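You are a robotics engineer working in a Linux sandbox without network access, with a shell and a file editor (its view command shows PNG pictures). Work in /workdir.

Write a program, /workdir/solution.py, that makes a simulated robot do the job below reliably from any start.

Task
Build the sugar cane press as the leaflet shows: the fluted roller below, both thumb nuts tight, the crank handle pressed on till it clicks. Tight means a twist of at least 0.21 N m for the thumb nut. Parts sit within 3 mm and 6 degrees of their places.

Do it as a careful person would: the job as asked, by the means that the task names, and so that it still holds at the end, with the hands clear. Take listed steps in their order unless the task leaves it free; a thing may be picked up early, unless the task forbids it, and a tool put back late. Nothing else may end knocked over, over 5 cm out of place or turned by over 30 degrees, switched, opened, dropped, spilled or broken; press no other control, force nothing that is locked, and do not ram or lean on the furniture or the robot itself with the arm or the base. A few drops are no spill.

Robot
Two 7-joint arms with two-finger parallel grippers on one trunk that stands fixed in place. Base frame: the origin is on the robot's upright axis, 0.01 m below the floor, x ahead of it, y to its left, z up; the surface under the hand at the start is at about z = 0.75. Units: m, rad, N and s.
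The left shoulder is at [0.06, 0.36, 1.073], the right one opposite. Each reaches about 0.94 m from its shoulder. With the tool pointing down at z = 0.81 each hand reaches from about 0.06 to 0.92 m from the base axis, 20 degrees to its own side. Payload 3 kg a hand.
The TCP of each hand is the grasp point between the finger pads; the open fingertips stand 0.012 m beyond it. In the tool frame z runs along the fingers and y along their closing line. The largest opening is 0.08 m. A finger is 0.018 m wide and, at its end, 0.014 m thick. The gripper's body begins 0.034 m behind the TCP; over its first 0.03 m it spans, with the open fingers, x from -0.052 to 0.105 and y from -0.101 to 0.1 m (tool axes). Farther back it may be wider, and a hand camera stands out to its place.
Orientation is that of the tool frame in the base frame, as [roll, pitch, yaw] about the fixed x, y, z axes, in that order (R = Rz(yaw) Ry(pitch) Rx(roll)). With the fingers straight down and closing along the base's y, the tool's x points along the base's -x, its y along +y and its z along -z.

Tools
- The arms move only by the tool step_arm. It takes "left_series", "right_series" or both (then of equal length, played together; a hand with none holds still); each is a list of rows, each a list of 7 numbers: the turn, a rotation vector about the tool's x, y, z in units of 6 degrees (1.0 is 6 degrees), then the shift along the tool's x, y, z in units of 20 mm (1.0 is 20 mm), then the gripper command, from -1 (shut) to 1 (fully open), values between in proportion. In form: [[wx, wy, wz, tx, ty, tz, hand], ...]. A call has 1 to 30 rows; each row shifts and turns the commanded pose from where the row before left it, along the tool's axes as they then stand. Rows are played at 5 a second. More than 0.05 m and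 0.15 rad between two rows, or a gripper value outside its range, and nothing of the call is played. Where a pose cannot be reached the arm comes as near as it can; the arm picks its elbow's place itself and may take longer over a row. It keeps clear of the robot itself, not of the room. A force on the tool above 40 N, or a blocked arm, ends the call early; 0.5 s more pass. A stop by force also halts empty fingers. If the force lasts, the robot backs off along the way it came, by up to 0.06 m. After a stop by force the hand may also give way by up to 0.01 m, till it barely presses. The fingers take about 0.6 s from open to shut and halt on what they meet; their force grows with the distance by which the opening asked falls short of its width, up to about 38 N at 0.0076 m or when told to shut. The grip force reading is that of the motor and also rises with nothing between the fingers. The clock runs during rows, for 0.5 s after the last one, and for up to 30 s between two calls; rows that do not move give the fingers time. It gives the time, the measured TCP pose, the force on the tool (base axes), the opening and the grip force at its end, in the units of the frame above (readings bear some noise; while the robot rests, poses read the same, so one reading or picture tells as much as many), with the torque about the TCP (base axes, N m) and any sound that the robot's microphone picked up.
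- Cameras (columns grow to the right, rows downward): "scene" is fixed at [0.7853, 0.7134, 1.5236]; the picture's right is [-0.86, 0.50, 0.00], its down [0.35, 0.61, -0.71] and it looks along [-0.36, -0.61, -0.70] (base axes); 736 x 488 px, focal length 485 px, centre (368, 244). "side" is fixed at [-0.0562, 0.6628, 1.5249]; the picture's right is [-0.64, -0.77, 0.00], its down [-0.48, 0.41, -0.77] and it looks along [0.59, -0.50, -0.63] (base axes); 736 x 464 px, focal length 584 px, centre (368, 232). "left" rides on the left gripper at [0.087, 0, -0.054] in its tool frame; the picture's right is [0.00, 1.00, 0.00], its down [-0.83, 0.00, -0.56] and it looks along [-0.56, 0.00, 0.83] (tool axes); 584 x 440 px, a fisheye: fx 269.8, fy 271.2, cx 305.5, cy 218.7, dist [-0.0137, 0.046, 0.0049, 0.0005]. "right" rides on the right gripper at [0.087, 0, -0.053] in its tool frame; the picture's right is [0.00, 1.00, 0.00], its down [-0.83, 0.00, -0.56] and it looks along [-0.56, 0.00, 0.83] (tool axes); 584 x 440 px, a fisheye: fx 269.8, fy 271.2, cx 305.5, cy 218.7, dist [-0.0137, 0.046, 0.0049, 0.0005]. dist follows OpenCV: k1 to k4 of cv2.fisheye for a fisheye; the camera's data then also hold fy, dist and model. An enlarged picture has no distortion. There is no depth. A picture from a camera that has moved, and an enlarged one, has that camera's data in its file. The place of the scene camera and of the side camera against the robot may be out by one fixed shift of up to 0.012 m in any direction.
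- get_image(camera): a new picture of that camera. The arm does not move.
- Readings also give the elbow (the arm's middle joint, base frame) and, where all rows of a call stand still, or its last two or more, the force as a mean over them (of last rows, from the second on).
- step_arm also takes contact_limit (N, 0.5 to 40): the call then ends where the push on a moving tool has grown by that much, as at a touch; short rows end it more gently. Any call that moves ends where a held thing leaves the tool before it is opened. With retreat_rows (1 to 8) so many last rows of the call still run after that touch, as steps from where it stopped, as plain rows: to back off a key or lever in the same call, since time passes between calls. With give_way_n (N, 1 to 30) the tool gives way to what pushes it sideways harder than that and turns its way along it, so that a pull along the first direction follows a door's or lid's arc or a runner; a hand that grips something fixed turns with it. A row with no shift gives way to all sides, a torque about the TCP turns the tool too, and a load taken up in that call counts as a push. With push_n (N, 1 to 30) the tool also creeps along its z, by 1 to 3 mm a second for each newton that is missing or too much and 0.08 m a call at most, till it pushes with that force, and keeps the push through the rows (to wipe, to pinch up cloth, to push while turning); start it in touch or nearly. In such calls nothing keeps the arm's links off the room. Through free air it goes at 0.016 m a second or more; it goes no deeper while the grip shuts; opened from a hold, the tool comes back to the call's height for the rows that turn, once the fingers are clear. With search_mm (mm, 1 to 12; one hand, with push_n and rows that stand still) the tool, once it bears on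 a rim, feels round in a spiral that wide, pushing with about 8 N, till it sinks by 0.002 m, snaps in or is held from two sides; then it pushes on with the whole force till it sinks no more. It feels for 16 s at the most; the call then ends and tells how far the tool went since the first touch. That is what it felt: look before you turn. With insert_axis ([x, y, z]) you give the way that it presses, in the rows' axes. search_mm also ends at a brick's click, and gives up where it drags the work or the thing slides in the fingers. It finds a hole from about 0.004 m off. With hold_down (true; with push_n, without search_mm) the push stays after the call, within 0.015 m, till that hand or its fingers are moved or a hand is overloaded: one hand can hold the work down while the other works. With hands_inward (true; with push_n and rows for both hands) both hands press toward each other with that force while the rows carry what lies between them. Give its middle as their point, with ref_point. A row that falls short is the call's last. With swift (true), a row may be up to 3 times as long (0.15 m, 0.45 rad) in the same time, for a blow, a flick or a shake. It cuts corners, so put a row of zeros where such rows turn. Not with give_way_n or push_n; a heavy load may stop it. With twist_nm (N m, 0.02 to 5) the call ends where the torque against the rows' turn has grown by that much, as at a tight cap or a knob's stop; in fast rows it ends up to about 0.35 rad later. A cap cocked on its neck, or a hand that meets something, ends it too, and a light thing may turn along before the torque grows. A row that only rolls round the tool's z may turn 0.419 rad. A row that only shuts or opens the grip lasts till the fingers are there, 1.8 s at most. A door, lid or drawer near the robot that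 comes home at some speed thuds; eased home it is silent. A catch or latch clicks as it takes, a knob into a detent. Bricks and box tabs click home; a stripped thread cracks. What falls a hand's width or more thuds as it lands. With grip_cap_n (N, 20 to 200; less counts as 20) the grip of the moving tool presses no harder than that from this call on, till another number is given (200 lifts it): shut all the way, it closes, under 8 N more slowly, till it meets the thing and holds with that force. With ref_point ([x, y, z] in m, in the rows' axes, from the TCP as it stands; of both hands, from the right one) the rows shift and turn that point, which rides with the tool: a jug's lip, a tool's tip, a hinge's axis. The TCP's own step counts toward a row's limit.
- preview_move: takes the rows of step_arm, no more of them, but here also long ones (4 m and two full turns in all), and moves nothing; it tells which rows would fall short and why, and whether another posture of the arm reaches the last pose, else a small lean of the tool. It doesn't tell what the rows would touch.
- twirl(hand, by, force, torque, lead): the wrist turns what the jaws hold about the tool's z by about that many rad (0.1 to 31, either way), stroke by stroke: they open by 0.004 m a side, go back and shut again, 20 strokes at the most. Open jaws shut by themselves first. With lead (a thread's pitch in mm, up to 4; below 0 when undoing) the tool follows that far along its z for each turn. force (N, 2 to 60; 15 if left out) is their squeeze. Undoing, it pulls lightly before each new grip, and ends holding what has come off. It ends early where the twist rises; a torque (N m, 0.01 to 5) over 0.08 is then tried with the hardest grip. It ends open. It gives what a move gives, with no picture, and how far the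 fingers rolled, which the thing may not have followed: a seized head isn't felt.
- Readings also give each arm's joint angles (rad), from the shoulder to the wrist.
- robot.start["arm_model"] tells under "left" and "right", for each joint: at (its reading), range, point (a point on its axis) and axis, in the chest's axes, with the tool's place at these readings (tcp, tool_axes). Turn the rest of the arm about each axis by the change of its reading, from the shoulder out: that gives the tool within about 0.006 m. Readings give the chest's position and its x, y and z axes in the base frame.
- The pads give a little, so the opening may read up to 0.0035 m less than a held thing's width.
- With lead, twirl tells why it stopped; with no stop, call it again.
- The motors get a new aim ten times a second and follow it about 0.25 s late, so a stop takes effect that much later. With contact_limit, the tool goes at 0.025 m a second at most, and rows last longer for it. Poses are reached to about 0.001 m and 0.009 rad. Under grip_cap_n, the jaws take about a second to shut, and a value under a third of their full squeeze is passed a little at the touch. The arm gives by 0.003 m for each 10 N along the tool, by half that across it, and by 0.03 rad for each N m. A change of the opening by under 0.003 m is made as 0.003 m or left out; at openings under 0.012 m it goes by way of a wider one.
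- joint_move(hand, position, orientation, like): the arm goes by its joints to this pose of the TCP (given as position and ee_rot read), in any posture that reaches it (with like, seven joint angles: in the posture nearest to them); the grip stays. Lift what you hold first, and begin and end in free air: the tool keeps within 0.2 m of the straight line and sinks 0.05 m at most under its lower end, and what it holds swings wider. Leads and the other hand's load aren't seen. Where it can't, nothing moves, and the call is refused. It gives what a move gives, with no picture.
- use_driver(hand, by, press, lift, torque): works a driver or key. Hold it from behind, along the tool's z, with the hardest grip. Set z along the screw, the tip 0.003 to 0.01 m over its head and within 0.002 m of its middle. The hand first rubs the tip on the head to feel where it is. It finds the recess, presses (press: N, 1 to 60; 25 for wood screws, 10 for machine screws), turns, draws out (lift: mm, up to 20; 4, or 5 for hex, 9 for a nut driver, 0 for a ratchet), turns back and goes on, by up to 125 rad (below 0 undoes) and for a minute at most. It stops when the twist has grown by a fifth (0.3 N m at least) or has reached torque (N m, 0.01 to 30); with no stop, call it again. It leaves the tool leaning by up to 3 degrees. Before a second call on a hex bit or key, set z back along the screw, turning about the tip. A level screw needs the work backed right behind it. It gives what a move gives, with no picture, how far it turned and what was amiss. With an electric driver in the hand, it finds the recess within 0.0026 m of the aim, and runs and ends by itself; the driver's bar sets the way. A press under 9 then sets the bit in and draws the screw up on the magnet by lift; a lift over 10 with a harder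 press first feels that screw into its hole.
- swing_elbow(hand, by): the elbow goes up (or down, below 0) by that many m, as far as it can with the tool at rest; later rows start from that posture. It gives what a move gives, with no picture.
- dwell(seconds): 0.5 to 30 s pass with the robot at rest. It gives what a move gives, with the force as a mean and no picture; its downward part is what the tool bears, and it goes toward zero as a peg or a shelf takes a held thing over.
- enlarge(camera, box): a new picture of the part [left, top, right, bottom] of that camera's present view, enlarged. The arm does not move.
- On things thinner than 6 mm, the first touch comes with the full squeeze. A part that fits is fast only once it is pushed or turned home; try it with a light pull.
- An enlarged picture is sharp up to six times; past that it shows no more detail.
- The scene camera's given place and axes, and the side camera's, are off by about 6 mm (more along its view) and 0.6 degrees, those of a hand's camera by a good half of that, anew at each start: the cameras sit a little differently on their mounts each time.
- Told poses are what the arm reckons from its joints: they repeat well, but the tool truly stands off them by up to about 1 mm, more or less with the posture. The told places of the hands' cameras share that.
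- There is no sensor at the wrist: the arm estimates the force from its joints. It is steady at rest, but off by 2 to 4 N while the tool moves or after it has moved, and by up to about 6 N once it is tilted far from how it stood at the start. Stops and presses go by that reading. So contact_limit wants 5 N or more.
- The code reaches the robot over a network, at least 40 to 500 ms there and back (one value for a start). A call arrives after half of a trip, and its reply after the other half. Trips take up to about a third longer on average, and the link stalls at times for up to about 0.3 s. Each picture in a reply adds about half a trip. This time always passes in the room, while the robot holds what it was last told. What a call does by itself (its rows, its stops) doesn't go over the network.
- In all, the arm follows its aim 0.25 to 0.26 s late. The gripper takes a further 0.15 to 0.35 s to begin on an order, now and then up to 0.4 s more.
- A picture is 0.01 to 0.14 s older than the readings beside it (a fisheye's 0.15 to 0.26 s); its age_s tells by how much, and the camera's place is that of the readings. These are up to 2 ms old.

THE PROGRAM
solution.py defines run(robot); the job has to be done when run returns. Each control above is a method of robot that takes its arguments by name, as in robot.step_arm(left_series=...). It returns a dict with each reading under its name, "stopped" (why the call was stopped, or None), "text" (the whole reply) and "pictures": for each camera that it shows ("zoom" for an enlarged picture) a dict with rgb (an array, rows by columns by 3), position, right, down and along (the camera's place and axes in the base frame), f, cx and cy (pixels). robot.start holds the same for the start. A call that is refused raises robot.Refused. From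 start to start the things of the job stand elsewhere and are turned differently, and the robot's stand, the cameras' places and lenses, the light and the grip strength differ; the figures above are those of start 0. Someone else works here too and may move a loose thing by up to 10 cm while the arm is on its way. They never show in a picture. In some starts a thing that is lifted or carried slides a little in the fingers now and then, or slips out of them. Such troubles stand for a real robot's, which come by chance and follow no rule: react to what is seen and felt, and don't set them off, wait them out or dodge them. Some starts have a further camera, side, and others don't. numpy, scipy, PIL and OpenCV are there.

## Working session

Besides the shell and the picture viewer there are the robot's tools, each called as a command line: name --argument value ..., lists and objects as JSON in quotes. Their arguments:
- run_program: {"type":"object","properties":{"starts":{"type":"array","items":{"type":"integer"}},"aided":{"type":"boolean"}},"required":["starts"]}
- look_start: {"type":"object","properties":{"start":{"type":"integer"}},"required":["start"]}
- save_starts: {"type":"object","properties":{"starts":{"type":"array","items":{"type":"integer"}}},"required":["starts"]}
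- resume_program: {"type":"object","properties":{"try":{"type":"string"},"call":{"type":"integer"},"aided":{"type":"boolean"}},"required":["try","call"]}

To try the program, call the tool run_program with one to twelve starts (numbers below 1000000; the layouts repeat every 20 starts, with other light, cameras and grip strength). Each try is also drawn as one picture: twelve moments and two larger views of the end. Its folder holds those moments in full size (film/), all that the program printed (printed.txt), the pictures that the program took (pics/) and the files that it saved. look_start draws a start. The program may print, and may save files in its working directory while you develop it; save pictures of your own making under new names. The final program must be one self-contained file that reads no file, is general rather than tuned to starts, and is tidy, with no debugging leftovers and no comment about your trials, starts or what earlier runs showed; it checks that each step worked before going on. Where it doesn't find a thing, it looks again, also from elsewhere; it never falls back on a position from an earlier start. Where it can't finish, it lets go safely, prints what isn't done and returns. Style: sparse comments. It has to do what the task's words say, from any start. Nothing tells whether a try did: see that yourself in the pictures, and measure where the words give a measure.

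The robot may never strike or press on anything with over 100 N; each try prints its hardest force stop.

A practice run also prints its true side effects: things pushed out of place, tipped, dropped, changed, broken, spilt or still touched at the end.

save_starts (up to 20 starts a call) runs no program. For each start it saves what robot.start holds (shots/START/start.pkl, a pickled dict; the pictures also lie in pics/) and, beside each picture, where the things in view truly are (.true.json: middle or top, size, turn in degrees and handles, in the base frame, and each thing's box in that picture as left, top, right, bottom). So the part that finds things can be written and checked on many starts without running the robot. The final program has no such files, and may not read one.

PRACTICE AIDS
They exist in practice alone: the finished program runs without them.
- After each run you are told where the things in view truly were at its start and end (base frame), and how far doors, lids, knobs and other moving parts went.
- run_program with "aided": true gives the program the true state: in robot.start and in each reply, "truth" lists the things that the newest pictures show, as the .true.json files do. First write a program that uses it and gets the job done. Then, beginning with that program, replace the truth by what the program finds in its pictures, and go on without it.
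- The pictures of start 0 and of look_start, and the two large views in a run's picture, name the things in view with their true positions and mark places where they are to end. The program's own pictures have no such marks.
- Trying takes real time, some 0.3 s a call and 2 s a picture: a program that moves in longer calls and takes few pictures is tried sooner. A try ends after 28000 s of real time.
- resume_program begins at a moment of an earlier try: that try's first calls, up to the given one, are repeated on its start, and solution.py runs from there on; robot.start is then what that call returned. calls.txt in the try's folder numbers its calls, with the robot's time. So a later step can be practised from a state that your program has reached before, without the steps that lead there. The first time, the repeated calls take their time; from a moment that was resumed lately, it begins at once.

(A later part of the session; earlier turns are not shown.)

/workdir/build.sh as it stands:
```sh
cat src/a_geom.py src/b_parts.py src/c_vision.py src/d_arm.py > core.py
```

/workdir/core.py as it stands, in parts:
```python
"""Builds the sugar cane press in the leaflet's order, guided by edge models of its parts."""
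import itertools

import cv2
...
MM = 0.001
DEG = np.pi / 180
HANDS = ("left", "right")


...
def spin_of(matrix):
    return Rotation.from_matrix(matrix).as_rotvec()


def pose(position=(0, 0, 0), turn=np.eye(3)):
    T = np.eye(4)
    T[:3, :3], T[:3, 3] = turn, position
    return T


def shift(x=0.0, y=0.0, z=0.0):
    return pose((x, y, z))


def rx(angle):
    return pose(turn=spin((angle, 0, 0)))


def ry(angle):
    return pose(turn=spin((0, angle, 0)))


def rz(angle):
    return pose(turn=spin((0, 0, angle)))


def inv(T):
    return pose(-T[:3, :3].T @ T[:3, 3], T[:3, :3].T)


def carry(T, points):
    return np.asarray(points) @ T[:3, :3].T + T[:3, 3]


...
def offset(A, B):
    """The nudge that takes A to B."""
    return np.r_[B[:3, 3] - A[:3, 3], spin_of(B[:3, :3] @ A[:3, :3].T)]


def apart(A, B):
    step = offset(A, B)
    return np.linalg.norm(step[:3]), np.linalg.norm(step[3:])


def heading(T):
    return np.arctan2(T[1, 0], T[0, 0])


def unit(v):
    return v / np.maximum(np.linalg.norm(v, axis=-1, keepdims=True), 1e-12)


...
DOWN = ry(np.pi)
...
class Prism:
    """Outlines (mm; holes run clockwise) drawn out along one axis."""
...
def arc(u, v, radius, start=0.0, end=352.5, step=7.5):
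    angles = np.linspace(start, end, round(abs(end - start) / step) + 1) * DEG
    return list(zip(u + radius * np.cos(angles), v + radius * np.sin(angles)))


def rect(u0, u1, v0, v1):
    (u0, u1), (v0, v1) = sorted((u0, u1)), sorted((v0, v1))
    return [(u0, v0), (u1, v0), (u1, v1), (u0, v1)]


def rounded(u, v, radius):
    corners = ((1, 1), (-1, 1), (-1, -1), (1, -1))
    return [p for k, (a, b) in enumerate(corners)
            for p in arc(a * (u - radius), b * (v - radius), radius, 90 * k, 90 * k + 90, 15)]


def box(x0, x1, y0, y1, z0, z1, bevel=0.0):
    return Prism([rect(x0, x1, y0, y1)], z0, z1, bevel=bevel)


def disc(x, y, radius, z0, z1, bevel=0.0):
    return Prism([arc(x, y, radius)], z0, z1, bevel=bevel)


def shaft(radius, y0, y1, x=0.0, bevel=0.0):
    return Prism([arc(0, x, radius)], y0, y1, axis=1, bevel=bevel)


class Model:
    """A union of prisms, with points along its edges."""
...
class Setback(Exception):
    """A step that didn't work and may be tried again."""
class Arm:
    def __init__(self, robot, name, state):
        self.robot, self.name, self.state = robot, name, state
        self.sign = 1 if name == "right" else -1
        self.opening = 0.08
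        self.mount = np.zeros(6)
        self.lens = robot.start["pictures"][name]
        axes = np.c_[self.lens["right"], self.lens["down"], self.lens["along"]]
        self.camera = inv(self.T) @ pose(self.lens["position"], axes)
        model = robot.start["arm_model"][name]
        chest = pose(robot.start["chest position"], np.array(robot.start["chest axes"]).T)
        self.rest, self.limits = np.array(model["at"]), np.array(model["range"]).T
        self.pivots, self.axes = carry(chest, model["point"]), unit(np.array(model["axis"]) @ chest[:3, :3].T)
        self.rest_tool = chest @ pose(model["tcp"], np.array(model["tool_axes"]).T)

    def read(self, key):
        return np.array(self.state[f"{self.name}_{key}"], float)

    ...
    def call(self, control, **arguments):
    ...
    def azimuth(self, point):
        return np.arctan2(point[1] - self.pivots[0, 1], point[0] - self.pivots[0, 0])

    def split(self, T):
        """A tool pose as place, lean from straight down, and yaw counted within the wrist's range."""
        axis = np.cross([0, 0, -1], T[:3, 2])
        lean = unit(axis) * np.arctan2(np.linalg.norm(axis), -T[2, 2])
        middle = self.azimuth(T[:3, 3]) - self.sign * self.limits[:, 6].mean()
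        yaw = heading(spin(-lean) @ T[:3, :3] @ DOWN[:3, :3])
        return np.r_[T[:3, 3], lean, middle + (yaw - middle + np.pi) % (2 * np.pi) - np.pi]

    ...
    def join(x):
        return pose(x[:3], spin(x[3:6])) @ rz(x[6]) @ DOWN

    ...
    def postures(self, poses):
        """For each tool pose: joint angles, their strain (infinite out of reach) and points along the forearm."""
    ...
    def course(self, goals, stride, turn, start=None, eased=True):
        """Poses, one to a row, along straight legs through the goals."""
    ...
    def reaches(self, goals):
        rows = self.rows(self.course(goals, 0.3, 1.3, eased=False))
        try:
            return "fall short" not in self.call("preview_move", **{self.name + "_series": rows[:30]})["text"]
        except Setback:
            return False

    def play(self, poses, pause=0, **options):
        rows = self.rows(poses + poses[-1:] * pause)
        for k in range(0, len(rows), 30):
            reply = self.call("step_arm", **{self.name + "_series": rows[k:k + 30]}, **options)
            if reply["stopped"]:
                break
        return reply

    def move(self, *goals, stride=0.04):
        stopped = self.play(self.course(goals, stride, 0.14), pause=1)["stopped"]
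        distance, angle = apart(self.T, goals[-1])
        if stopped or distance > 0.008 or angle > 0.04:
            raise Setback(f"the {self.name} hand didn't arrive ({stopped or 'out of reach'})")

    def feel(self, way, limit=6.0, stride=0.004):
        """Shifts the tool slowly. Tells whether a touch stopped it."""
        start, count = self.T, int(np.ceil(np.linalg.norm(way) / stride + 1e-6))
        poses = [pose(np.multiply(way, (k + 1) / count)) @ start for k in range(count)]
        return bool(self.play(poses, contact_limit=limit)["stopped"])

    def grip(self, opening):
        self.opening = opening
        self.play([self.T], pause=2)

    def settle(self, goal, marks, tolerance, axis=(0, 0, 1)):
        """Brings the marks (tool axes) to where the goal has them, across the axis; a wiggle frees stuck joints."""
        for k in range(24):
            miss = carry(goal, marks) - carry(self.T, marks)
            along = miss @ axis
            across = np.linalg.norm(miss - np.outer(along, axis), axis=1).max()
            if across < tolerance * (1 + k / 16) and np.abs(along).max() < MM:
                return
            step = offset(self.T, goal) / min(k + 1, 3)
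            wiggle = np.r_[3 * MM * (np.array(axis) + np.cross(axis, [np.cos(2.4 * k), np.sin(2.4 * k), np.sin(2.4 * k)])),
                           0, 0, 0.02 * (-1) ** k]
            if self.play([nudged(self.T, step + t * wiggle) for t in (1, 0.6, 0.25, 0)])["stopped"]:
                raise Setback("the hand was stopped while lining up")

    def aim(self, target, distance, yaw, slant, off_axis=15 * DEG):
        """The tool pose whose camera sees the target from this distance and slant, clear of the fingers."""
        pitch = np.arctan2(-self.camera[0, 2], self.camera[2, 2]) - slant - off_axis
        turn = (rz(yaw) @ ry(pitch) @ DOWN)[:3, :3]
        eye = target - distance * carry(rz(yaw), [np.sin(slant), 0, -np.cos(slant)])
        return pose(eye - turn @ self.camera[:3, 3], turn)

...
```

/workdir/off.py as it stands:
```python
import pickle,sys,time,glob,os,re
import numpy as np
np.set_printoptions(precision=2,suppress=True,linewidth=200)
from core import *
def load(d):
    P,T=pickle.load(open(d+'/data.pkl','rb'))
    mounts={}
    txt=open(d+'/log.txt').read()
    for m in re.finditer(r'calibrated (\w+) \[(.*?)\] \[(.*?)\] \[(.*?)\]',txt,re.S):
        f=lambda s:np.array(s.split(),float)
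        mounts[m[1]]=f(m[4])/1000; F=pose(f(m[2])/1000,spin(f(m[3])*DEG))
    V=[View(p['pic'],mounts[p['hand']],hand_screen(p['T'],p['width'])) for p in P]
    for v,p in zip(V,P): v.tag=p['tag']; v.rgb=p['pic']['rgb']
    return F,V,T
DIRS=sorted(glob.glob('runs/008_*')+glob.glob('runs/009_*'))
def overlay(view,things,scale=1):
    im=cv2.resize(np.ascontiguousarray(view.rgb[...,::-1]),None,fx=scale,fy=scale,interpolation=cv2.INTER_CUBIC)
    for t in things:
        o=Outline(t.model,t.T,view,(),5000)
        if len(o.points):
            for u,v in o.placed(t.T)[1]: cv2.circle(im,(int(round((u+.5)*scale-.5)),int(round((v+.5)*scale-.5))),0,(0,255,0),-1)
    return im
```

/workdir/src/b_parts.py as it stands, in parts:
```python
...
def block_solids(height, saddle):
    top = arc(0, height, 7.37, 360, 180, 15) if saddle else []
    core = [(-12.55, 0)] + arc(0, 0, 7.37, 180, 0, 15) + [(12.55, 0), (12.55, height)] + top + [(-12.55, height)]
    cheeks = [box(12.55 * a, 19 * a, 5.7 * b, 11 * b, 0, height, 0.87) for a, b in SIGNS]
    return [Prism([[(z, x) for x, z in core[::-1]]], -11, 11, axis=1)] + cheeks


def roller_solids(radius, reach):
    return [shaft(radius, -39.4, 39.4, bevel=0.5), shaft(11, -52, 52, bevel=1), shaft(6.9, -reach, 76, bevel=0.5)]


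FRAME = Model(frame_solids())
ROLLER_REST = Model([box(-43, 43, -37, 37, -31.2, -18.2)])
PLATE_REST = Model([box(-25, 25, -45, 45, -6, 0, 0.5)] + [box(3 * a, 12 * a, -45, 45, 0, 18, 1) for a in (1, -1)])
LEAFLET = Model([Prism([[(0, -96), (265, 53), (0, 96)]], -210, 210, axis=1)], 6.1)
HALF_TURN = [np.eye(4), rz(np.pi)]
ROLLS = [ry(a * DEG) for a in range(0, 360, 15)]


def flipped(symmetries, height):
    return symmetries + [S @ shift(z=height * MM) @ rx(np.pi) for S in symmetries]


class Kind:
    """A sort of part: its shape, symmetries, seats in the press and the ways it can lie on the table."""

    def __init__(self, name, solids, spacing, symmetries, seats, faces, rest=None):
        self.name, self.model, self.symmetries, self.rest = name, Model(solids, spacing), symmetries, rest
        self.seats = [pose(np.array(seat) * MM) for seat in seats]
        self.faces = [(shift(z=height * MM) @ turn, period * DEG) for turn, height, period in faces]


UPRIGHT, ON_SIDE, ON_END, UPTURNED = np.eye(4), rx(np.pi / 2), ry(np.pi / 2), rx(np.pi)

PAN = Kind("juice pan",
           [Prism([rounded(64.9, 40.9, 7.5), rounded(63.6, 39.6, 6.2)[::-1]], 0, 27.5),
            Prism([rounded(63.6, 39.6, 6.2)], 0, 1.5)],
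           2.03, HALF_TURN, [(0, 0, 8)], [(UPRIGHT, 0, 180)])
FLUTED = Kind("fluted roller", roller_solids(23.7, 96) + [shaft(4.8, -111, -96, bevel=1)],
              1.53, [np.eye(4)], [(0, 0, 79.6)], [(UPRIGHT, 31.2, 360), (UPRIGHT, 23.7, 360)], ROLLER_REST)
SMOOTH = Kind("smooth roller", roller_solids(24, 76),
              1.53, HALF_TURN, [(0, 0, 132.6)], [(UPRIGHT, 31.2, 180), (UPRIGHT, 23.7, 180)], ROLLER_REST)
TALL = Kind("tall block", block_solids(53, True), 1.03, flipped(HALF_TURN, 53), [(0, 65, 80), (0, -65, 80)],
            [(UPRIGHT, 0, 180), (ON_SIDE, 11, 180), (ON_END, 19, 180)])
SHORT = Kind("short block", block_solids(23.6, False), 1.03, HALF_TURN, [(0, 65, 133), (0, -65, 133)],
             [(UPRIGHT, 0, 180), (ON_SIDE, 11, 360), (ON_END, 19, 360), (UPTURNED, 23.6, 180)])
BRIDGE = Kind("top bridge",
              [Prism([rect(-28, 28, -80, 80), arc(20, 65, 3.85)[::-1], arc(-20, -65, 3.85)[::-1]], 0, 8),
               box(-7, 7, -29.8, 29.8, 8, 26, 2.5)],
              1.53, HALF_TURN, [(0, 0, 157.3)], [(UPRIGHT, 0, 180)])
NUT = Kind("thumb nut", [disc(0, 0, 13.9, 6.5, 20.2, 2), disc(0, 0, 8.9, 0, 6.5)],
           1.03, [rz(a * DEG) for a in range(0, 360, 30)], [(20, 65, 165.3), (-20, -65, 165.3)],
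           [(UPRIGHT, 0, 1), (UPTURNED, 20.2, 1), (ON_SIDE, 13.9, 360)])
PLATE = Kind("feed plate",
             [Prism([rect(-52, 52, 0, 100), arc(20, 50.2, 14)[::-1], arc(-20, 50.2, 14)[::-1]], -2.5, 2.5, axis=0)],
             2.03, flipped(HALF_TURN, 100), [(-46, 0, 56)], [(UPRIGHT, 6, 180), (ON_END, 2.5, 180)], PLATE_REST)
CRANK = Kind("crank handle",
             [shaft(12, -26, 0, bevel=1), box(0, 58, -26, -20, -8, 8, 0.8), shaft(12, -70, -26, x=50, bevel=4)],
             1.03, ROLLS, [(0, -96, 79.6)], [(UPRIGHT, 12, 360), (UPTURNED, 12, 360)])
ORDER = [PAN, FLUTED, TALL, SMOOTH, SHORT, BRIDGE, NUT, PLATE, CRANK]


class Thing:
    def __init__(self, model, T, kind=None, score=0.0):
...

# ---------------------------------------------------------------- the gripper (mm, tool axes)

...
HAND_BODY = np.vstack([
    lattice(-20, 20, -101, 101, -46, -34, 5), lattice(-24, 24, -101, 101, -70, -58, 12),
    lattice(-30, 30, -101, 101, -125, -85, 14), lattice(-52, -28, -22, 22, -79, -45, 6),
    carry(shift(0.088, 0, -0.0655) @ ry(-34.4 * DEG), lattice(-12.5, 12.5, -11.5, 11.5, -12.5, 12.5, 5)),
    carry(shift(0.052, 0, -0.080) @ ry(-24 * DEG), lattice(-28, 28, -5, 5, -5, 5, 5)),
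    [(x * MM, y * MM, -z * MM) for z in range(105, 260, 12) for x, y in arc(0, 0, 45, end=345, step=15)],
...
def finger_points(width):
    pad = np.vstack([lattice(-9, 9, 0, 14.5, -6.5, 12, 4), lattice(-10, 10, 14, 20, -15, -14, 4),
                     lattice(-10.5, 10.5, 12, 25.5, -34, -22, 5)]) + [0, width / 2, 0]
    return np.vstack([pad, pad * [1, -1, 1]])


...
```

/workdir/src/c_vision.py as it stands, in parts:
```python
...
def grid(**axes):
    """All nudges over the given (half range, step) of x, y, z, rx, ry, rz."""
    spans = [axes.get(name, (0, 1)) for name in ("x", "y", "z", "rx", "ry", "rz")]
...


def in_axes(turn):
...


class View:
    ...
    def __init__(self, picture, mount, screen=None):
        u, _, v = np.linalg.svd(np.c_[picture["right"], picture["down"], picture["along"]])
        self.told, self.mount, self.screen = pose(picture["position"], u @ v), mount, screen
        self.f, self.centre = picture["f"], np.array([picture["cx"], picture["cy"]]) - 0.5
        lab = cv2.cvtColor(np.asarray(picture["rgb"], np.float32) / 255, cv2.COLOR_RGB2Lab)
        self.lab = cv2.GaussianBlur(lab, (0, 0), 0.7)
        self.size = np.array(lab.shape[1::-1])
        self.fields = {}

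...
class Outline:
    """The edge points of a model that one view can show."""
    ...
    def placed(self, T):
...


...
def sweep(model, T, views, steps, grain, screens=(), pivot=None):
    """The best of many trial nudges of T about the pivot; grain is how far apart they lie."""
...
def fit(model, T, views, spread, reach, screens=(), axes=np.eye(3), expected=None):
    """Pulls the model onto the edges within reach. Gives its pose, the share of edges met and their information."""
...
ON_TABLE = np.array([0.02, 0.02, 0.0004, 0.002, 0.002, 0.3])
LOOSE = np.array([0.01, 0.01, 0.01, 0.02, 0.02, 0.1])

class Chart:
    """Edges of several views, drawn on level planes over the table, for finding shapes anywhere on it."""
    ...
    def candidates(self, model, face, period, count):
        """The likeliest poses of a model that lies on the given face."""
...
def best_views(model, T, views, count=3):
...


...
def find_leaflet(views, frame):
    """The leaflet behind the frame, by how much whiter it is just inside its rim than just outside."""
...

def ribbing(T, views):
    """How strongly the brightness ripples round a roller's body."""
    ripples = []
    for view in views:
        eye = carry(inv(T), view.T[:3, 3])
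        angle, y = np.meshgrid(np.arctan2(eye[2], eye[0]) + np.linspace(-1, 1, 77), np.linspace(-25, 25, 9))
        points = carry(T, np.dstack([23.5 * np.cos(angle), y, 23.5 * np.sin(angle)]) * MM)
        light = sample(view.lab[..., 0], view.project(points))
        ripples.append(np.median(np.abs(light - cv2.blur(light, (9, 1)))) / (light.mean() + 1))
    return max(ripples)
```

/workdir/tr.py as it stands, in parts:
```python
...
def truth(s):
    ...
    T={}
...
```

```bash
cd /workdir && head -12 runs/009_start1/calls.txt | cut -c1-160; python3 - <<'E'
s=open('src/c_vision.py').read()
s=s[:s.index('def ribbing')]
s+='''def likeness(kind, face, T, views, screens):
    """A part fitted near T, scored also by what tells it from its look-alikes."""
    T, score, _ = fit(kind.model, T, views, ON_TABLE, 0.003, screens)

    def seen(model, at, *more):
        return fit(model, at, views, ON_TABLE / 20, 0.002, [*screens, *more])[1]

    if kind is FLUTED:
        score = min(score, 0.2 + seen(LONG_END, T, Thing(SMOOTH.model, T)))
    elif kind is SMOOTH:
        score -= 0.3 * max(0, *(seen(LONG_END, T @ S, Thing(SMOOTH.model, T)) - 0.3 for S in HALF_TURN))
    elif kind is PLATE and face == 0:
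        score = (score + 2 * seen(PLATE_REST, T, Thing(PLATE.model, T))) / 3
    return Thing(kind.model, T, kind, score, face)


def find_parts(views, table, kinds, screens, any_face=False):
    """The parts of these kinds that lie on the table, the clearest first."""
    chart, claims, found = Chart(views, table), [], []
    steps = grid(x=(0.003, 0.0015), y=(0.003, 0.0015), rz=(6 * DEG, 2 * DEG))
    for kind in kinds:
        for face in range(len(kind.faces) if any_face else 1):
            for T in chart.candidates(kind.model, *kind.faces[face], 7):
                near = best_views(kind.model, T, views)
                if near:
                    claims.append(likeness(kind, face, sweep(kind.model, T, near, steps, 0.002, screens), near, screens))
    for claim in sorted(claims, key=lambda claim: (0.45 - claim.score) * claim.model.radius ** 0.5):
        if claim.score > 0.5 and not any(claim.overlaps(other) for other in [*found, *screens]):
            found.append(claim)
    return sorted(found, key=lambda part: -part.score)


'''
open('src/c_vision.py','w').write(s)

s=open('src/b_parts.py').read()
a=s.index('class Kind:'); b=s.index('# ---------------------------------------------------------------- the gripper')
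s=s[:a]+'''class Kind:
    """A sort of part.

    seats: its places in the press. faces: (turn, height, yaw period) of the ways it can lie, the usual one first.
    holds: (grasp point, yaw of the closing line, width). stages: heights over the seat at which it is lined up.
    slide: how far it may be left to slide down its guides where the fingers can't follow.
    """

    def __init__(self, name, model, symmetries, seats, faces, holds, stages, slide=0, rest=None):
        self.name, self.model, self.symmetries, self.holds, self.rest = name, model, symmetries, holds, rest
        self.seats = [pose(np.array(seat) * MM) for seat in seats]
        self.faces = [(shift(z=height * MM) @ turn, period * DEG) for turn, height, period in faces]
        self.stages, self.slide = np.array(stages) * MM, slide * MM


UPRIGHT, ON_SIDE, ON_END, UPTURNED = np.eye(4), rx(np.pi / 2), ry(np.pi / 2), rx(np.pi)

PAN = Kind(
    "juice pan",
    Model([Prism([rounded(64.9, 40.9, 7.5), rounded(63.6, 39.6, 6.2)[::-1]], 0, 27.5),
           Prism([rounded(63.6, 39.6, 6.2)], 0, 1.5)]),
    HALF_TURN, seats=[(0, 0, 8)], faces=[(UPRIGHT, 0, 180)],
    holds=[((x, y, 19), 90, 1.3) for x in (64.25, -64.25) for y in (0, 12, -12)], stages=(105, 14))
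FLUTED = Kind(
    "fluted roller", Model(roller_solids(23.7, 96) + [shaft(4.8, -111, -96, bevel=1)], 1.53),
    [np.eye(4)], seats=[(0, 0, 79.6)], faces=[(UPRIGHT, 31.2, 360), (UPRIGHT, 23.7, 360)],
    holds=[((0, y, 2), 90, 47.4) for y in (-2, -8, 6)], stages=(95, 18), rest=ROLLER_REST)
SMOOTH = Kind(
    "smooth roller", Model(roller_solids(24, 76), 1.53),
    HALF_TURN, seats=[(0, 0, 132.6)], faces=[(UPRIGHT, 31.2, 180), (UPRIGHT, 24, 180)],
    holds=[((0, y, 2), 90, 48) for y in (0, -7, 7)], stages=(42, 18), rest=ROLLER_REST)
TALL = Kind(
    "tall block", Model(block_solids(53, True), 1.03),
    flipped(HALF_TURN, 53), seats=[(0, 65, 80), (0, -65, 80)],
    faces=[(UPRIGHT, 0, 180), (ON_SIDE, 11, 180), (ON_END, 19, 180)],
    holds=[((0, 0, 48), 0, 22)], stages=(106, 82), slide=26)
SHORT = Kind(
    "short block", Model(block_solids(23.6, False), 1.03),
    HALF_TURN, seats=[(0, 65, 133), (0, -65, 133)],
    faces=[(UPRIGHT, 0, 180), (ON_SIDE, 11, 360), (ON_END, 19, 360), (UPTURNED, 23.6, 180)],
    holds=[((0, 0, 26), 0, 22)], stages=(53, 29), slide=16)
BRIDGE = Kind(
    "top bridge",
    Model([Prism([rect(-28, 28, -80, 80), arc(20, 65, 3.85)[::-1], arc(-20, -65, 3.85)[::-1]], 0, 8),
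           box(-7, 7, -29.8, 29.8, 8, 26, 2.5)], 1.53),
    HALF_TURN, seats=[(0, 0, 157.3)], faces=[(UPRIGHT, 0, 180)],
    holds=[((0, 0, 25), 90, 14)], stages=(38, 27))
NUT = Kind(
    "thumb nut", Model([disc(0, 0, 13.9, 6.5, 20.2, 2), disc(0, 0, 8.9, 0, 6.5)], 1.03),
    [rz(a * DEG) for a in range(0, 360, 30)], seats=[(20, 65, 165.3), (-20, -65, 165.3)],
    faces=[(UPRIGHT, 0, 1), (UPTURNED, 20.2, 1), (ON_SIDE, 13.9, 360)],
    holds=[((0, 0, 16), yaw, 27.8) for yaw in (0, 45, 90, 135)], stages=(30, 19))
PLATE = Kind(
    "feed plate",
    Model([Prism([rect(-52, 52, 0, 100), arc(20, 50.2, 14)[::-1], arc(-20, 50.2, 14)[::-1]], -2.5, 2.5, axis=0)], 1.03),
    flipped(HALF_TURN, 100), seats=[(-46, 0, 56)], faces=[(UPRIGHT, 6, 180), (ON_END, 2.5, 180)],
    holds=[((0, 0, 100), 90, 5)], stages=(62, 49), slide=28, rest=PLATE_REST)
CRANK = Kind(
    "crank handle",
    Model([shaft(12, -26, 0, bevel=1), box(0, 58, -26, -20, -8, 8, 0.8), shaft(12, -70, -26, x=50, bevel=4)], 1.03),
    [np.eye(4)], seats=[(0, -96, 79.6)], faces=[(UPRIGHT, 12, 360), (UPTURNED, 12, 360)],
    holds=[((50, -50, 3), 90, 24)], stages=(30, 19))
ORDER = [PAN, FLUTED, TALL, SMOOTH, SHORT, BRIDGE, NUT, PLATE, CRANK]


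class Thing:
    def __init__(self, model, T, kind=None, score=0.0, face=None):
        self.model, self.T, self.kind, self.score, self.face = model, T, kind, score, face

    @property
    def middle(self):
        return carry(self.T, self.model.middle)

    def points(self, every=1):
        return carry(self.T, self.model.point[::every])

    def distance(self, points, reach):
        return self.model.distance(carry(inv(self.T), points), reach)

    def overlaps(self, other):
        def depth(a, b):
            return a.distance(np.vstack([b.middle + (b.points(3) - b.middle) * s for s in (0.2, 0.6, 1)]), 0)
        return min(depth(self, other), depth(other, self)) < -1.5 * MM or np.linalg.norm(self.middle - other.middle) < 0.02


'''+s[b:]
s=s.replace('''ROLLS = [ry(a * DEG) for a in range(0, 360, 15)]
''','').replace('''ROLLER_REST = Model(''','''LONG_END = Model([shaft(6.9, -96, -76), shaft(4.8, -111, -96, bevel=1)], 1.03)
ROLLER_REST = Model(''')
open('src/b_parts.py','w').write(s)
E
cat > src/e_task.py <<'E'
# ---------------------------------------------------------------- the job

TILTS = np.array([0, 7, -7, 14, -14, 22, -22, 30, -30, 38, -38]) * DEG


class Hold:
    """The tool's pose G in a part's axes, with the part's width there."""

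    def __init__(self, G, width, cost):
        self.G, self.width, self.cost = G, width, cost
        self.wide, self.loose = min(max(width + 0.016, 0.024), 0.08), min(max(width + 0.007, 0.013), 0.08)


def holds_of(kind):
    return [Hold(pose(np.multiply(point, MM)) @ rz((yaw + half) * DEG) @ ry(tilt) @ DOWN, width * MM,
                 abs(tilt) + 0.02 * abs(point[1] - kind.holds[0][0][1]))
            for point, yaw, width in kind.holds for half in (0, 180) for tilt in TILTS[:1 if kind is NUT else None]]


class Transfer:
    """One arm takes a part, turned by its symmetry S, in a hold to the goal, and lets go that much above it."""

    def __init__(self, arm, S, hold, goal, slide):
        self.arm, self.S, self.hold, self.goal, self.slide = arm, S, hold, goal, slide


class Bench:
    """What is known of the table, and the moves over it."""

    def __init__(self, robot):
        state = dict(robot.start)
        self.arms = [Arm(robot, name, state) for name in ("right", "left")]
        self.table, self.frame = 0.75, None
        self.fixed, self.built, self.loose = [], [], []

    def things(self, without=None):
        return [thing for thing in self.fixed + self.built + self.loose if thing is not without]

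    def clearance(self, points, without=None, reach=0.008):
        reach = min(reach, points[:, 2].min() - self.table + 0.002)
        for thing in self.things(without):
            reach = thing.distance(points, reach)
        return reach

    def hand_clearance(self, T, width, part):
        return self.clearance(carry(T, np.vstack([HAND_BODY, finger_points(width)])), part)

    def park(self, arm):
        middle = self.frame.T[1, 3] if self.frame else 0.0
        y = min(-0.38, middle - 0.34) if arm.name == "right" else 0.52
        goal = shift(0.38, y, self.table + 0.47) @ DOWN
        if apart(arm.T, goal)[0] > 0.03:
            arm.move(shift(z=max(0, self.table + 0.32 - arm.T[2, 3])) @ arm.T, goal)

    def route(self, arm, start, goal, load=None):
        """Up, across at the least height that clears everything, and down."""
        points = np.vstack([HAND_BODY[::4], finger_points(0.08)[::2], finger_points(0)[::2]])
        if load is not None:
            points = np.vstack([points, load])
        near = apart(start, goal)[0] < 0.08 and apart(start, goal)[1] < 0.3
        floor = max(T[2, 3] - carry(T, points)[:, 2].min() for T in (start, goal)) + (0.03 if near else 0.07)
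        for height in self.table + floor + np.arange(0, 0.3, 0.02):
            a, b = (shift(z=max(0, height - T[2, 3])) @ T for T in (start, goal))
            swept = np.vstack([carry(T, points) for T in [a, *arm.course([b], 0.025, 0.2, a, eased=False)]])
            if self.clearance(swept, reach=0.02) >= 0.02:
                break
        return [a, b, goal]

    def travel(self, arm, goal, load=None):
        self.park(next(other for other in self.arms if other is not arm))
        arm.move(*self.route(arm, arm.T, goal, load))

    def go_look(self, target, distance, slant=0, turn=0, arms=None):
        """Brings a camera to see the target from about that slant and turn. Gives its arm, or None."""
        choices = []
        for arm in arms or self.arms:
            ways = list(itertools.product(range(-90, 91, 15), range(-24, 49, 8)))
            poses = [arm.aim(target, distance, arm.azimuth(target) + t * DEG, s * DEG) for t, s in ways]
            costs = arm.postures(poses)[1] + np.abs(np.subtract(ways, (turn, slant))) @ [0.02, 0.05]
            choices += [(cost + np.linalg.norm(arm.T[:3, 3] - target), arm, T) for cost, T in zip(costs, poses)]
        tried = 0
        for cost, arm, T in sorted(choices, key=lambda choice: choice[0]):
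            if np.isfinite(cost) and tried < 6 and self.hand_clearance(T, 0.08, None) >= 0.008:
                tried += 1
                self.park(next(other for other in self.arms if other is not arm))
                if arm.reaches(self.route(arm, arm.T, T)):
                    self.travel(arm, T)
                    return arm
        return None

    def overviews(self, spots, arms=None, **way):
        found = (self.go_look(np.array([x, y, self.table]), 0.46, arms=arms, **way) for x, y in spots)
        return [arm.view() for arm in found if arm]

    def find_frame(self):
        for spot in ((0.55, -0.1), (0.72, -0.2), (0.45, -0.35), (0.55, 0.15), (0.55, 0.4)):
            views = self.overviews([spot], self.arms[:1] if spot[1] < 0 else self.arms[1:])
            self.frame = find_frame(views, self.table) if views else None
            if self.frame:
                self.fixed = [self.frame]
                return
        raise Setback("the press frame wasn't found")

    def calibrate(self, arm):
        views = []
        for turn, slant in ((0, 5), (-60, 35), (0, 45), (60, 35), (30, 20), (-30, 20), (0, -10)):
            if self.go_look(carry(self.frame.T, [0, 0, 0.075]), 0.36, slant, turn, [arm]):
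                views.append(arm.view(self.frame.points(20), 0.015))
                arm.frame = calibrate(self.frame.T, views, arm.mount) if len(views) >= 4 else None
                if arm.frame is not None:
                    self.frame.T, self.table = levelled(arm.frame), arm.frame[2, 3]
                    note("calibrated", arm.name, show(arm.frame), arm.mount / MM)  #dev
                    return views
        raise Setback(f"the {arm.name} camera's views of the frame don't agree")

    def spots(self, arm):
        across = (-0.04, -0.3) if arm.name == "right" else (0.18, 0.42)
        return [carry(self.frame.T, [x, y, 0])[:2] for x, y in zip((-0.12, 0.12, 0.12, -0.12), np.repeat(across, 2))]

    def survey(self):
        self.find_frame()
        close, views = [], []
        for arm in self.arms:
            close += self.calibrate(arm)
            views += self.overviews(self.spots(arm), [arm])
        self.fixed.append(find_leaflet(views + close, self.frame.T))
        self.take_stock(views)

    def take_stock(self, views, any_face=False):
        """Replaces the loose parts by what the views show, keeping those that lie outside them."""
        wanted = {kind: len(kind.seats) - sum(part.kind is kind for part in self.built) for kind in ORDER}
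        screens = [thing for thing in self.fixed if thing.model in (FRAME, LEAFLET)] + self.built
        found = find_parts(views, self.table, [kind for kind in ORDER if wanted[kind]], screens, any_face)
        found += [part for part in self.loose if not any(part.overlaps(other) for other in found)]
        self.loose = []
        for part in sorted(found, key=lambda part: -part.score):
            note("  found", part.kind.name, part.face, show(part.T), round(part.score, 2), wanted[part.kind])  #dev
            if wanted[part.kind]:
                wanted[part.kind] -= 1
                self.loose.append(part)

    def transfers(self, part, goals, holds, symmetries, slide=0.0, back=(0, 0, 0.1)):
        """Ways of taking the part to one of the goals, the best first."""
        picks = [part.T @ S @ hold.G for S in symmetries for hold in holds]
        places = [goal @ hold.G for goal in goals for hold in holds]
        queue, forearms = [], {}
        for a, arm in enumerate(self.arms):
            _, here, forearms[a, 0] = arm.postures(picks)
            _, there, forearms[a, 1] = arm.postures(places)
            here = (here + arm.postures([shift(z=0.1) @ T for T in picks])[1]).reshape(len(symmetries), 1, -1)
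            there = (there + arm.postures([pose(back) @ T for T in places])[1]).reshape(1, len(goals), -1)
            costs = 0.3 * here + 0.5 * there + [hold.cost for hold in holds]
            queue += [(costs[s, g, h], False, a, s, g, h) for s, g, h in np.argwhere(np.isfinite(costs))
                      if picks[s * len(holds) + h][2, 2] < -0.55]
        heapq.heapify(queue)

        @functools.cache
        def pick_room(s, h):
            T = picks[s * len(holds) + h]
            return min(part.distance(carry(T, HAND_BODY), 0.008),
                       *(self.hand_clearance(shift(z=z) @ T, holds[h].wide, part) for z in (0, 0.02, 0.05)))

        @functools.cache
        def place_room(g, h):
            for short in np.arange(0, slide + MM, 2 * MM):
                T = shift(z=short) @ places[g * len(holds) + h]
                room = self.hand_clearance(T, holds[h].loose, part)
                if room >= 2 * MM:
                    above = (self.hand_clearance(shift(z=z) @ T, holds[h].loose, part) for z in np.arange(0.01, 0.1, 0.015))
                    return min(room, *above), short
            return -1.0, 0.0

        while queue:
            cost, checked, a, s, g, h = heapq.heappop(queue)
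            room, short = place_room(g, h)
            if checked:
                note("  plan", self.arms[a].name, s, g, h, "cost %.2f rooms %.1f %.1f slide %.0f" % (cost, pick_room(s, h) / MM, room / MM, short / MM), self.arms[a].split(places[g * len(holds) + h])[3:] / DEG)  #dev
                yield Transfer(self.arms[a], symmetries[s], holds[h], goals[g], short)
            elif room >= 2 * MM and pick_room(s, h) >= 2.5 * MM:
                forearm = np.vstack([forearms[a, 0][s * len(holds) + h], forearms[a, 1][g * len(holds) + h]])
                if self.clearance(forearm, part, 0.07) >= 0.07:
                    cost += 0.1 * (8 - pick_room(s, h) / MM) + 0.05 * (8 - room / MM) * (short == 0) + 0.03 * short / MM
                    heapq.heappush(queue, (cost, True, a, s, g, h))

    def first_in_reach(self, part, transfers, back):
        for transfer in itertools.islice(transfers, 8):
            arm, G = transfer.arm, transfer.hold.G
            pick, place = part.T @ transfer.S @ G, transfer.goal @ G
            self.park(next(other for other in self.arms if other is not arm))
            load = carry(inv(G), part.model.point[::5])
            self.loose.remove(part)
            way = self.route(arm, arm.T, pick) + self.route(arm, pick, pose(back) @ place, load) + [place]
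            self.loose.append(part)
            if arm.reaches(way):
                return transfer
        return None

    def sighting(self, part, views, reach):
        """The part as the views show it within reach of where it lay."""
        steps = grid(x=(reach, 0.0015), y=(reach, 0.0015), rz=(6 * DEG, 2 * DEG))
        T = sweep(part.model, part.T, views, steps, 0.002, self.things(part))
        return likeness(part.kind, part.face, T, views, self.things(part))

    def pick(self, part, transfer):
        """Looks at the part once more and takes it. Gives its pose in the tool's axes."""
        arm, hold, views = transfer.arm, transfer.hold, []
        arm.opening = 0.08
        for height, aside in ((0.095, 0.04), (0.055, 0.0)):
            T = shift(z=height) @ part.T @ transfer.S @ hold.G
            sides = [T @ shift(y=aside), T @ shift(y=-aside), T]
            self.travel(arm, sides[np.argmin(arm.postures(sides)[1] + [0, 0, 9])])
            views.append(arm.view(part.points(5), 0.015))
            seen = self.sighting(part, views[-1:], 0.009)
            note("  sighted", round(seen.score, 2), offset(part.T, seen.T) * UNITS)  #dev
            snap("pick", views[-1], seen)  #dev
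            if seen.score < 0.5:
                raise Moved(part)
            views = views[-1:] if np.linalg.norm(seen.middle - part.middle) > 2 * MM else views
            part.T = seen.T
        part.T = fit(part.model, part.T, views, STANDING, 0.002, self.things(part))[0]
        note("  sighted", offset(seen.T, part.T) * UNITS)  #dev
        grasp = part.T @ transfer.S @ hold.G
        if self.hand_clearance(grasp, hold.wide, part) < MM:
            raise Setback(f"no room to take the {part.kind.name}")
        arm.opening = hold.wide
        arm.move(shift(z=0.04) @ grasp)
        touched = arm.feel(grasp, 9)
        if touched and arm.T[2, 3] - grasp[2, 3] > 3 * MM:
            raise Moved(part)
        arm.grip(0.0)
        note("  gripped", touched, offset(grasp, arm.T) * UNITS, "width", arm.width / MM, arm.read("finger_force"))  #dev
        if not hold.width - 4.5 * MM < arm.width < hold.width + 2 * MM:
            raise Moved(part)
        self.loose.remove(part)
        held = inv(arm.T) @ part.T @ transfer.S
        return shift(y=-(held @ hold.G)[1, 3]) @ held

    def in_hand(self, arm, kind, held, views):
        """The held part's pose in the tool's axes; it may have slid or swung between the pads."""
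        T, axes, screens = arm.T @ held, arm.T[:3, :3], [self.frame, *self.built]
        best = fit(kind.model, T, views, GRIPPED, 0.002, screens, axes)
        note("  in hand", round(best[1], 2), offset(held, inv(arm.T) @ best[0]) * UNITS)  #dev
        steps = grid(x=(0.008, MM), z=(0.008, MM), ry=(14 * DEG, 2 * DEG)) @ in_axes(axes).T
        slid = fit(kind.model, sweep(kind.model, best[0], views, steps, 0.0015, screens, arm.T[:3, 3]),
                   views, GRIPPED, 0.002, screens, axes)
        note("     slid", round(slid[1], 2), offset(held, inv(arm.T) @ slid[0]) * UNITS)  #dev
        T, score, _ = slid if slid[1] > best[1] + 0.04 else best
        if score < 0.3:
            raise Setback(f"the {kind.name} isn't in the hand")
        return inv(arm.T) @ T


class Moved(Setback):
    def __init__(self, part):
        super().__init__(f"the {part.kind.name} isn't where it was seen")
        self.part = part


class Assembly(Bench):
    def line_up(self, arm, kind, held, seat):
        """Sees part and frame in the same pictures. Gives the part's pose in the hand, and the seat's pose."""
        part = Thing(kind.model, arm.T @ held)
        views = [arm.view(part.points(5), 0.02), arm.view(np.vstack([part.points(5), self.frame.points(20)]), 0.01)]
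        held = self.in_hand(arm, kind, held, views)
        part.T = arm.T @ held
        frame, score, _ = fit(FRAME, arm.frame, views, ANCHORED, 0.003, [part, *self.built])
        note("  frame", round(score, 2), offset(arm.frame, frame) * UNITS, "seat", offset(arm.frame @ seat, frame @ seat)[:3] / MM)  #dev
        for v in views: snap("line", v, part, Thing(FRAME, frame))  #dev
        return held, frame @ seat

    def install(self, kind, seat):
        part = min((part for part in self.loose if part.kind is kind),
                   key=lambda part: np.linalg.norm(part.middle - (self.frame.T @ seat)[:3, 3]))
        back = np.array([0, 0, kind.stages[0]])
        transfer = self.first_in_reach(
            part, self.transfers(part, [self.frame.T @ seat], holds_of(kind), kind.symmetries, kind.slide, back), back)
        arm = transfer.arm
        held = self.pick(part, transfer)
        self.travel(arm, pose(back) @ arm.frame @ seat @ inv(held), carry(held, kind.model.point[::5]))
        marks = kind.model.point[kind.model.point[:, 2] < 2 * MM][::7]
        for height, lower in zip(kind.stages, [*kind.stages[1:], transfer.slide or -2 * MM]):
            held, goal = self.line_up(arm, kind, held, seat)
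            goal = goal @ inv(held)
            if height == kind.stages[-1]:
                arm.settle(shift(z=height) @ goal, carry(held, marks), 0.35 * MM if kind in (TALL, SHORT, BRIDGE, NUT, PLATE) else 0.8 * MM)
            else:
                arm.settle(shift(z=height) @ goal, carry(held, marks), 1.5 * MM)
            note("  settled", offset(goal @ held, arm.T @ held) * UNITS, arm.force)  #dev
            touched = arm.feel(shift(z=lower + goal[2, 3] - arm.T[2, 3]) @ arm.T, 8)
            note("  lowered", touched, offset(goal @ held, arm.T @ held) * UNITS, arm.force, "wanted", lower / MM)  #dev
        if kind is NUT:
            for _ in range(8):
                reply = arm.call("twirl", hand=arm.name, by=31, force=20, torque=0.3, lead=1.0)
                note("  twirl", reply["text"], offset(goal @ held, arm.T @ held) * UNITS)  #dev
                if reply["stopped"]:
                    break
        arm.grip(transfer.hold.loose)
        arm.move(shift(z=max(0.05, self.table + 0.21 - arm.T[2, 3])) @ arm.T)
        arm.grip(0.08)
        part.T = arm.frame @ seat
        view = arm.view(part.points(5), 0.02)
        T, score, _ = fit(kind.model, part.T, [view], LOOSE, 0.003, [self.frame, *self.built])
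        note("  seated", round(score, 2), offset(part.T, T) * UNITS)  #dev
        snap("seat", view, Thing(kind.model, T))  #dev
        self.built.append(part)
E
python3 - <<'E'
s=open('src/a_geom.py').read()
s=s.replace('import itertools\n','import functools\nimport heapq\nimport itertools\n').replace('HANDS = ("left", "right")\n','')
s=s.replace('''def unit(v):''','''def levelled(T):
    return pose(T[:3, 3]) @ rz(heading(T))


def unit(v):''')
open('src/a_geom.py','w').write(s)
s=open('src/c_vision.py').read()
s=s.replace('''LOOSE = np''','''STANDING = np.array([0.005, 0.005, 0.002, 0.0005, 0.0005, 0.1])
GRIPPED = np.array([0.001, 0.001, 0.001, 0.005, 0.01, 0.01])
ANCHORED = np.array([0.002, 0.002, 0.001, 0.001, 0.001, 0.002])
LOOSE = np''')
open('src/c_vision.py','w').write(s)
s=open('src/d_arm.py').read()
a=s.index('    def feel'); b=s.index('    def grip')
s=s[:a]+'''    def feel(self, goal, limit):
        """Goes slowly toward the goal. Tells whether a touch stopped it."""
        return bool(self.play(self.course([goal], 0.004, 0.03, eased=False), contact_limit=limit)["stopped"])

'''+s[b:]
s=s.replace('self.mount = np.zeros(6)','self.mount, self.frame = np.zeros(6), None')
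s=s.replace('''np.abs(along).max() < MM:
''','''abs(along.mean()) < MM:
                note("  settle tries", k, round(across / MM, 2))  #dev
''')
open('src/d_arm.py','w').write(s)
E
cat > src/x_dev.py <<'E'

# ---- dev
import pickle, time, traceback, os, base64
np.set_printoptions(precision=2, suppress=True, linewidth=220)
UNITS = np.array([1 / MM] * 3 + [1 / DEG] * 3)
DEV = dict(calls=0, snaps=0, log=None, truth={}, t=0)
def note(*a):
    if DEV['log']: print("%4d" % DEV['calls'], *a, file=DEV['log'], flush=True)
def show(T): return np.r_[T[:3, 3] / MM, spin_of(T[:3, :3]) / DEG].round(1)
def snap(tag, view, *things):
    if not DEV['log']: return
    im = cv2.resize(np.ascontiguousarray(view.picture['rgb'][..., ::-1]), None, fx=1.5, fy=1.5, interpolation=cv2.INTER_CUBIC)
    for t, c in zip(things, [(0, 255, 0), (255, 255, 0)] * 9):
        o = Outline(t.model, t.T, view, [x for x in things if x is not t], 5000)
        if len(o.points):
            for u, v in o.placed(t.T)[1]: cv2.circle(im, (int(round((u + .5) * 1.5 - .5)), int(round((v + .5) * 1.5 - .5))), 1, c, -1)
    DEV['snaps'] += 1
    cv2.imwrite("s%04d_%s.jpg" % (view.call, tag), im[::-1, ::-1], [1, 85])
class Spy:
    def __init__(self, robot): self.robot, self.start, self.Refused = robot, robot.start, robot.Refused
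    def __getattr__(self, name):
        def f(**k):
            DEV['calls'] += 1
            try: r = getattr(self.robot, name)(**k)
            except self.Refused as e: note("REFUSED", name, e); raise
            if r.get('stopped'): note("STOP", name, r['stopped'])
            if name == 'preview_move' and 'fall short' in r['text']: note("PREVIEW", r['text'][:300].replace('\n', ' | '))
            for key in r:
                if 'sound' in key or 'hear' in key: note("SOUND", key, r[key])
            if 'truth' in r: DEV['truth'] = r['truth']
            DEV['t'] = r.get('time_s', DEV['t'])
            for h in ('left', 'right'):
                if h + '_elbow' in r and abs(r[h + '_elbow'][1]) > DEV.get(h, 0.5) + 0.02: DEV[h] = abs(r[h + '_elbow'][1]); note("ELBOW", h, r[h + '_elbow'])
            return r
        return f
MODELS = dict(FRAME=FRAME, LEAFLET=LEAFLET, ROLLER_REST=ROLLER_REST, PLATE_REST=PLATE_REST)
def dump(job, step):
    pack = lambda L: [(ORDER.index(t.kind) if t.kind else [k for k, m in MODELS.items() if m is t.model][0], t.T, t.score, t.face) for t in L]
    start = job.arms[0].robot.start
    slim = {k: v for k, v in start.items() if k not in ('pictures', 'text', 'truth')}
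    slim['pictures'] = {h: dict(start['pictures'][h], rgb=start['pictures'][h]['rgb'].shape) for h in ('left', 'right')}
    pickle.dump(dict(step=step, calls=DEV['calls'], start=slim, table=job.table, fixed=pack(job.fixed), built=pack(job.built), loose=pack(job.loose),
                     arms=[(a.mount, a.frame, a.opening) for a in job.arms]), open('state%02d.pkl' % step, 'wb'))
def restore(robot, d):
    now = robot.start
    for p in d['start']['pictures'].values(): p['rgb'] = np.zeros(p['rgb'], np.uint8)
    robot.start = d['start']; job = Assembly(robot)
    job.arms[0].state.update(now)
    un = lambda L: [Thing(ORDER[k].model, T, ORDER[k], s, f) if isinstance(k, int) else Thing(MODELS[k], T, None, s, f) for k, T, s, f in L]
    job.table, job.fixed, job.built, job.loose = d['table'], un(d['fixed']), un(d['built']), un(d['loose']); job.frame = job.fixed[0]
    for a, (m, f, o) in zip(job.arms, d['arms']): a.mount, a.frame, a.opening = m, f, o
    DEV['calls'] = d['calls']
    if hasattr(robot, 'robot'): job.arms[0].call('dwell', seconds=0.5)
    return job
E
cat > src/x_run.py <<'E'
def run(robot):
    DEV.update(log=open('log.txt', 'w'), calls=0)
    robot = Spy(robot); t0 = time.time()
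    try:
        if STATE:
            d = pickle.loads(base64.b64decode(STATE)); job = restore(robot, d); first = d['step']
        else:
            job = Assembly(robot); job.survey(); first = 0
        steps = [(kind, seat) for kind in ORDER for seat in kind.seats]
        for n in range(first, LAST):
            dump(job, n); note("STEP", n, steps[n][0].name, DEV['t'], round(time.time() - t0))
            job.install(*steps[n])
        dump(job, LAST)
    except Exception as e:
        traceback.print_exc(file=DEV['log']); print('EXC', e)
    DEV['log'].close()
E
cat > mk.py <<'E'
import sys,base64,pickle
# mk.py LAST [run_dir step]
src=''.join(open('src/'+f).read() for f in ('a_geom.py','b_parts.py','c_vision.py','d_arm.py','e_task.py','x_dev.py'))
open('core.py','w').write(src)
st=''
if len(sys.argv)>2:
    b=open('runs/%s/state%02d.pkl'%(sys.argv[2],int(sys.argv[3])),'rb').read(); st=base64.b64encode(b).decode(); print('resume at call',pickle.loads(b)['calls'])
open('solution.py','w').write(src+'STATE=%r\nLAST=%s\n'%(st,sys.argv[1])+open('src/x_run.py').read())
E
sed -i 's/        self.fields = {}/        self.fields = {}\n        self.picture, self.call = picture, DEV["calls"]  #dev/' src/c_vision.py
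python3 mk.py 8
cat > t4.py <<'E'
from off import *
import core, types
from tr import truth
for d in sys.argv[1:]:
    F,V,T=load(d); S=[v for v in V if v.tag=='survey']
    st,_=truth(int(d.split('start')[1]))
    job=Assembly(types.SimpleNamespace(start=st)); job.frame=Thing(FRAME,levelled(F)); job.table=F[2,3]; job.fixed=[job.frame,find_leaflet(V,F)]
    t0=time.time(); job.take_stock(S); print(d,round(time.time()-t0,1),[(p.kind.name[:4],round(p.score,2),round(1000*min(np.linalg.norm(p.middle[:2]-t['centre'][:2]) for t in T if t['name']==p.kind.name))) for p in job.loose if p.score<0.68],len(job.loose))
    DEV['log']=sys.stdout
    for kind in ORDER:
        for seat in kind.seats:
            part=min((p for p in job.loose if p.kind is kind),key=lambda p:np.linalg.norm(p.middle-(F@seat)[:3,3]))
            t0=time.time(); print(kind.name[:6],end='')
            tr=next(job.transfers(part,[F@seat],holds_of(kind),kind.symmetries,kind.slide,(0,0,kind.stages[0])),None)
            if not tr: print(' NONE')
            job.loose.remove(part); part.T=F@seat; job.built.append(part)
    DEV['log']=None
E
python3 t4.py runs/008_start0 runs/008_start16
```

```text
1 3.2 s step_arm
2 3.3 s preview_move
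3 5.7 s step_arm
4 5.7 s enlarge
5 6.9 s preview_move
6 8.9 s step_arm
7 9.0 s enlarge
8 9.1 s preview_move
9 12.5 s step_arm
10 12.6 s enlarge
11 12.7 s preview_move
12 15.9 s step_arm
runs/008_start0 9.1 [] 12
juice  NONE
fluted   0   plan left 0 0 55 cost 0.23 rooms 8.0 6.7 slide 0 [ -0.01  -0.14  -0.   -85.49]
tall b   0   plan right 1 0 12 cost 0.18 rooms 8.0 2.3 slide 2 [  0.54  -7.12   0.   184.51]
tall b   0   plan left 1 0 9 cost 1.54 rooms 2.7 2.1 slide 10 [-2.99 37.74  0.    4.5 ]
smooth   0   plan right 0 0 0 cost 0.00 rooms 8.0 8.0 slide 0 [-0.01 -0.14 -0.   94.51]
short    0   plan right 0 0 0 cost 0.37 rooms 8.0 2.5 slide 12 [-0.01 -0.14 -0.    4.51]
short    0   plan left 0 0 12 cost 0.53 rooms 8.0 2.1 slide 12 [   0.54   -7.12    0.   -175.49]
top br   0   plan right 0 0 0 cost 0.02 rooms 8.0 8.0 slide 0 [-0.01 -0.14 -0.   94.51]
thumb    0   plan right 1 0 2 cost 0.53 rooms 5.9 4.0 slide 0 [-0.01 -0.14 -0.   49.51]
thumb    0   plan right 5 0 6 cost 0.99 rooms 5.9 4.0 slide 0 [ -0.01  -0.14  -0.   139.51]
feed p   0   plan left 0 0 11 cost 0.74 rooms 8.0 2.7 slide 24 [ -0.01  -0.14  -0.   -85.49]
crank    0   plan left 0 0 11 cost 0.35 rooms 4.5 8.0 slide 0 [ -0.01  -0.14  -0.   -85.49]
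runs/008_start16 8.7 [('shor', np.float64(0.67), 0)] 12
juice  NONE
fluted   0   plan right 0 0 22 cost 0.18 rooms 8.0 6.8 slide 0 [ 0.03  0.02  0.   91.8 ]
tall b   0   plan right 0 0 14 cost 0.56 rooms 8.0 3.0 slide 4 [  0.47 -13.97   0.   181.8 ]
tall b   0   plan right 0 0 3 cost 0.36 rooms 8.0 2.9 slide 4 [-0.42 14.02  0.    1.81]
smooth   0   plan right 1 0 24 cost 0.50 rooms 8.0 8.0 slide 0 [ 7.02  0.24  0.   91.8 ]
short    0   plan right 0 0 1 cost 0.48 rooms 8.0 2.1 slide 12 [-0.19  7.02  0.    1.81]
short    0   plan right 0 0 2 cost 0.48 rooms 8.0 2.1 slide 12 [ 0.25 -6.97  0.    1.8 ]
top br   0   plan left 0 0 17 cost 0.91 rooms 8.0 8.0 slide 0 [-21.96  -0.67  -0.   -88.19]
thumb    0   plan right 2 0 0 cost 0.54 rooms 6.2 4.0 slide 0 [0.03 0.02 0.   1.8 ]
thumb    0   plan right 4 0 1 cost 0.74 rooms 5.9 4.0 slide 0 [  0.03   0.02   0.   181.8 ]
feed p   0   plan right 0 0 0 cost 0.72 rooms 8.0 2.7 slide 24 [ 0.03  0.02  0.   91.8 ]
crank    0   plan right 0 0 0 cost 0.42 rooms 4.7 8.0 slide 0 [ 0.03  0.02  0.   91.8 ]
```

```bash
cd /workdir && sed -i 's/((x, y, 19), 90, 1.3)/((x, y, 22), 90, 1.3)/' src/b_parts.py && python3 mk.py 8
```

```text
(no output)
```

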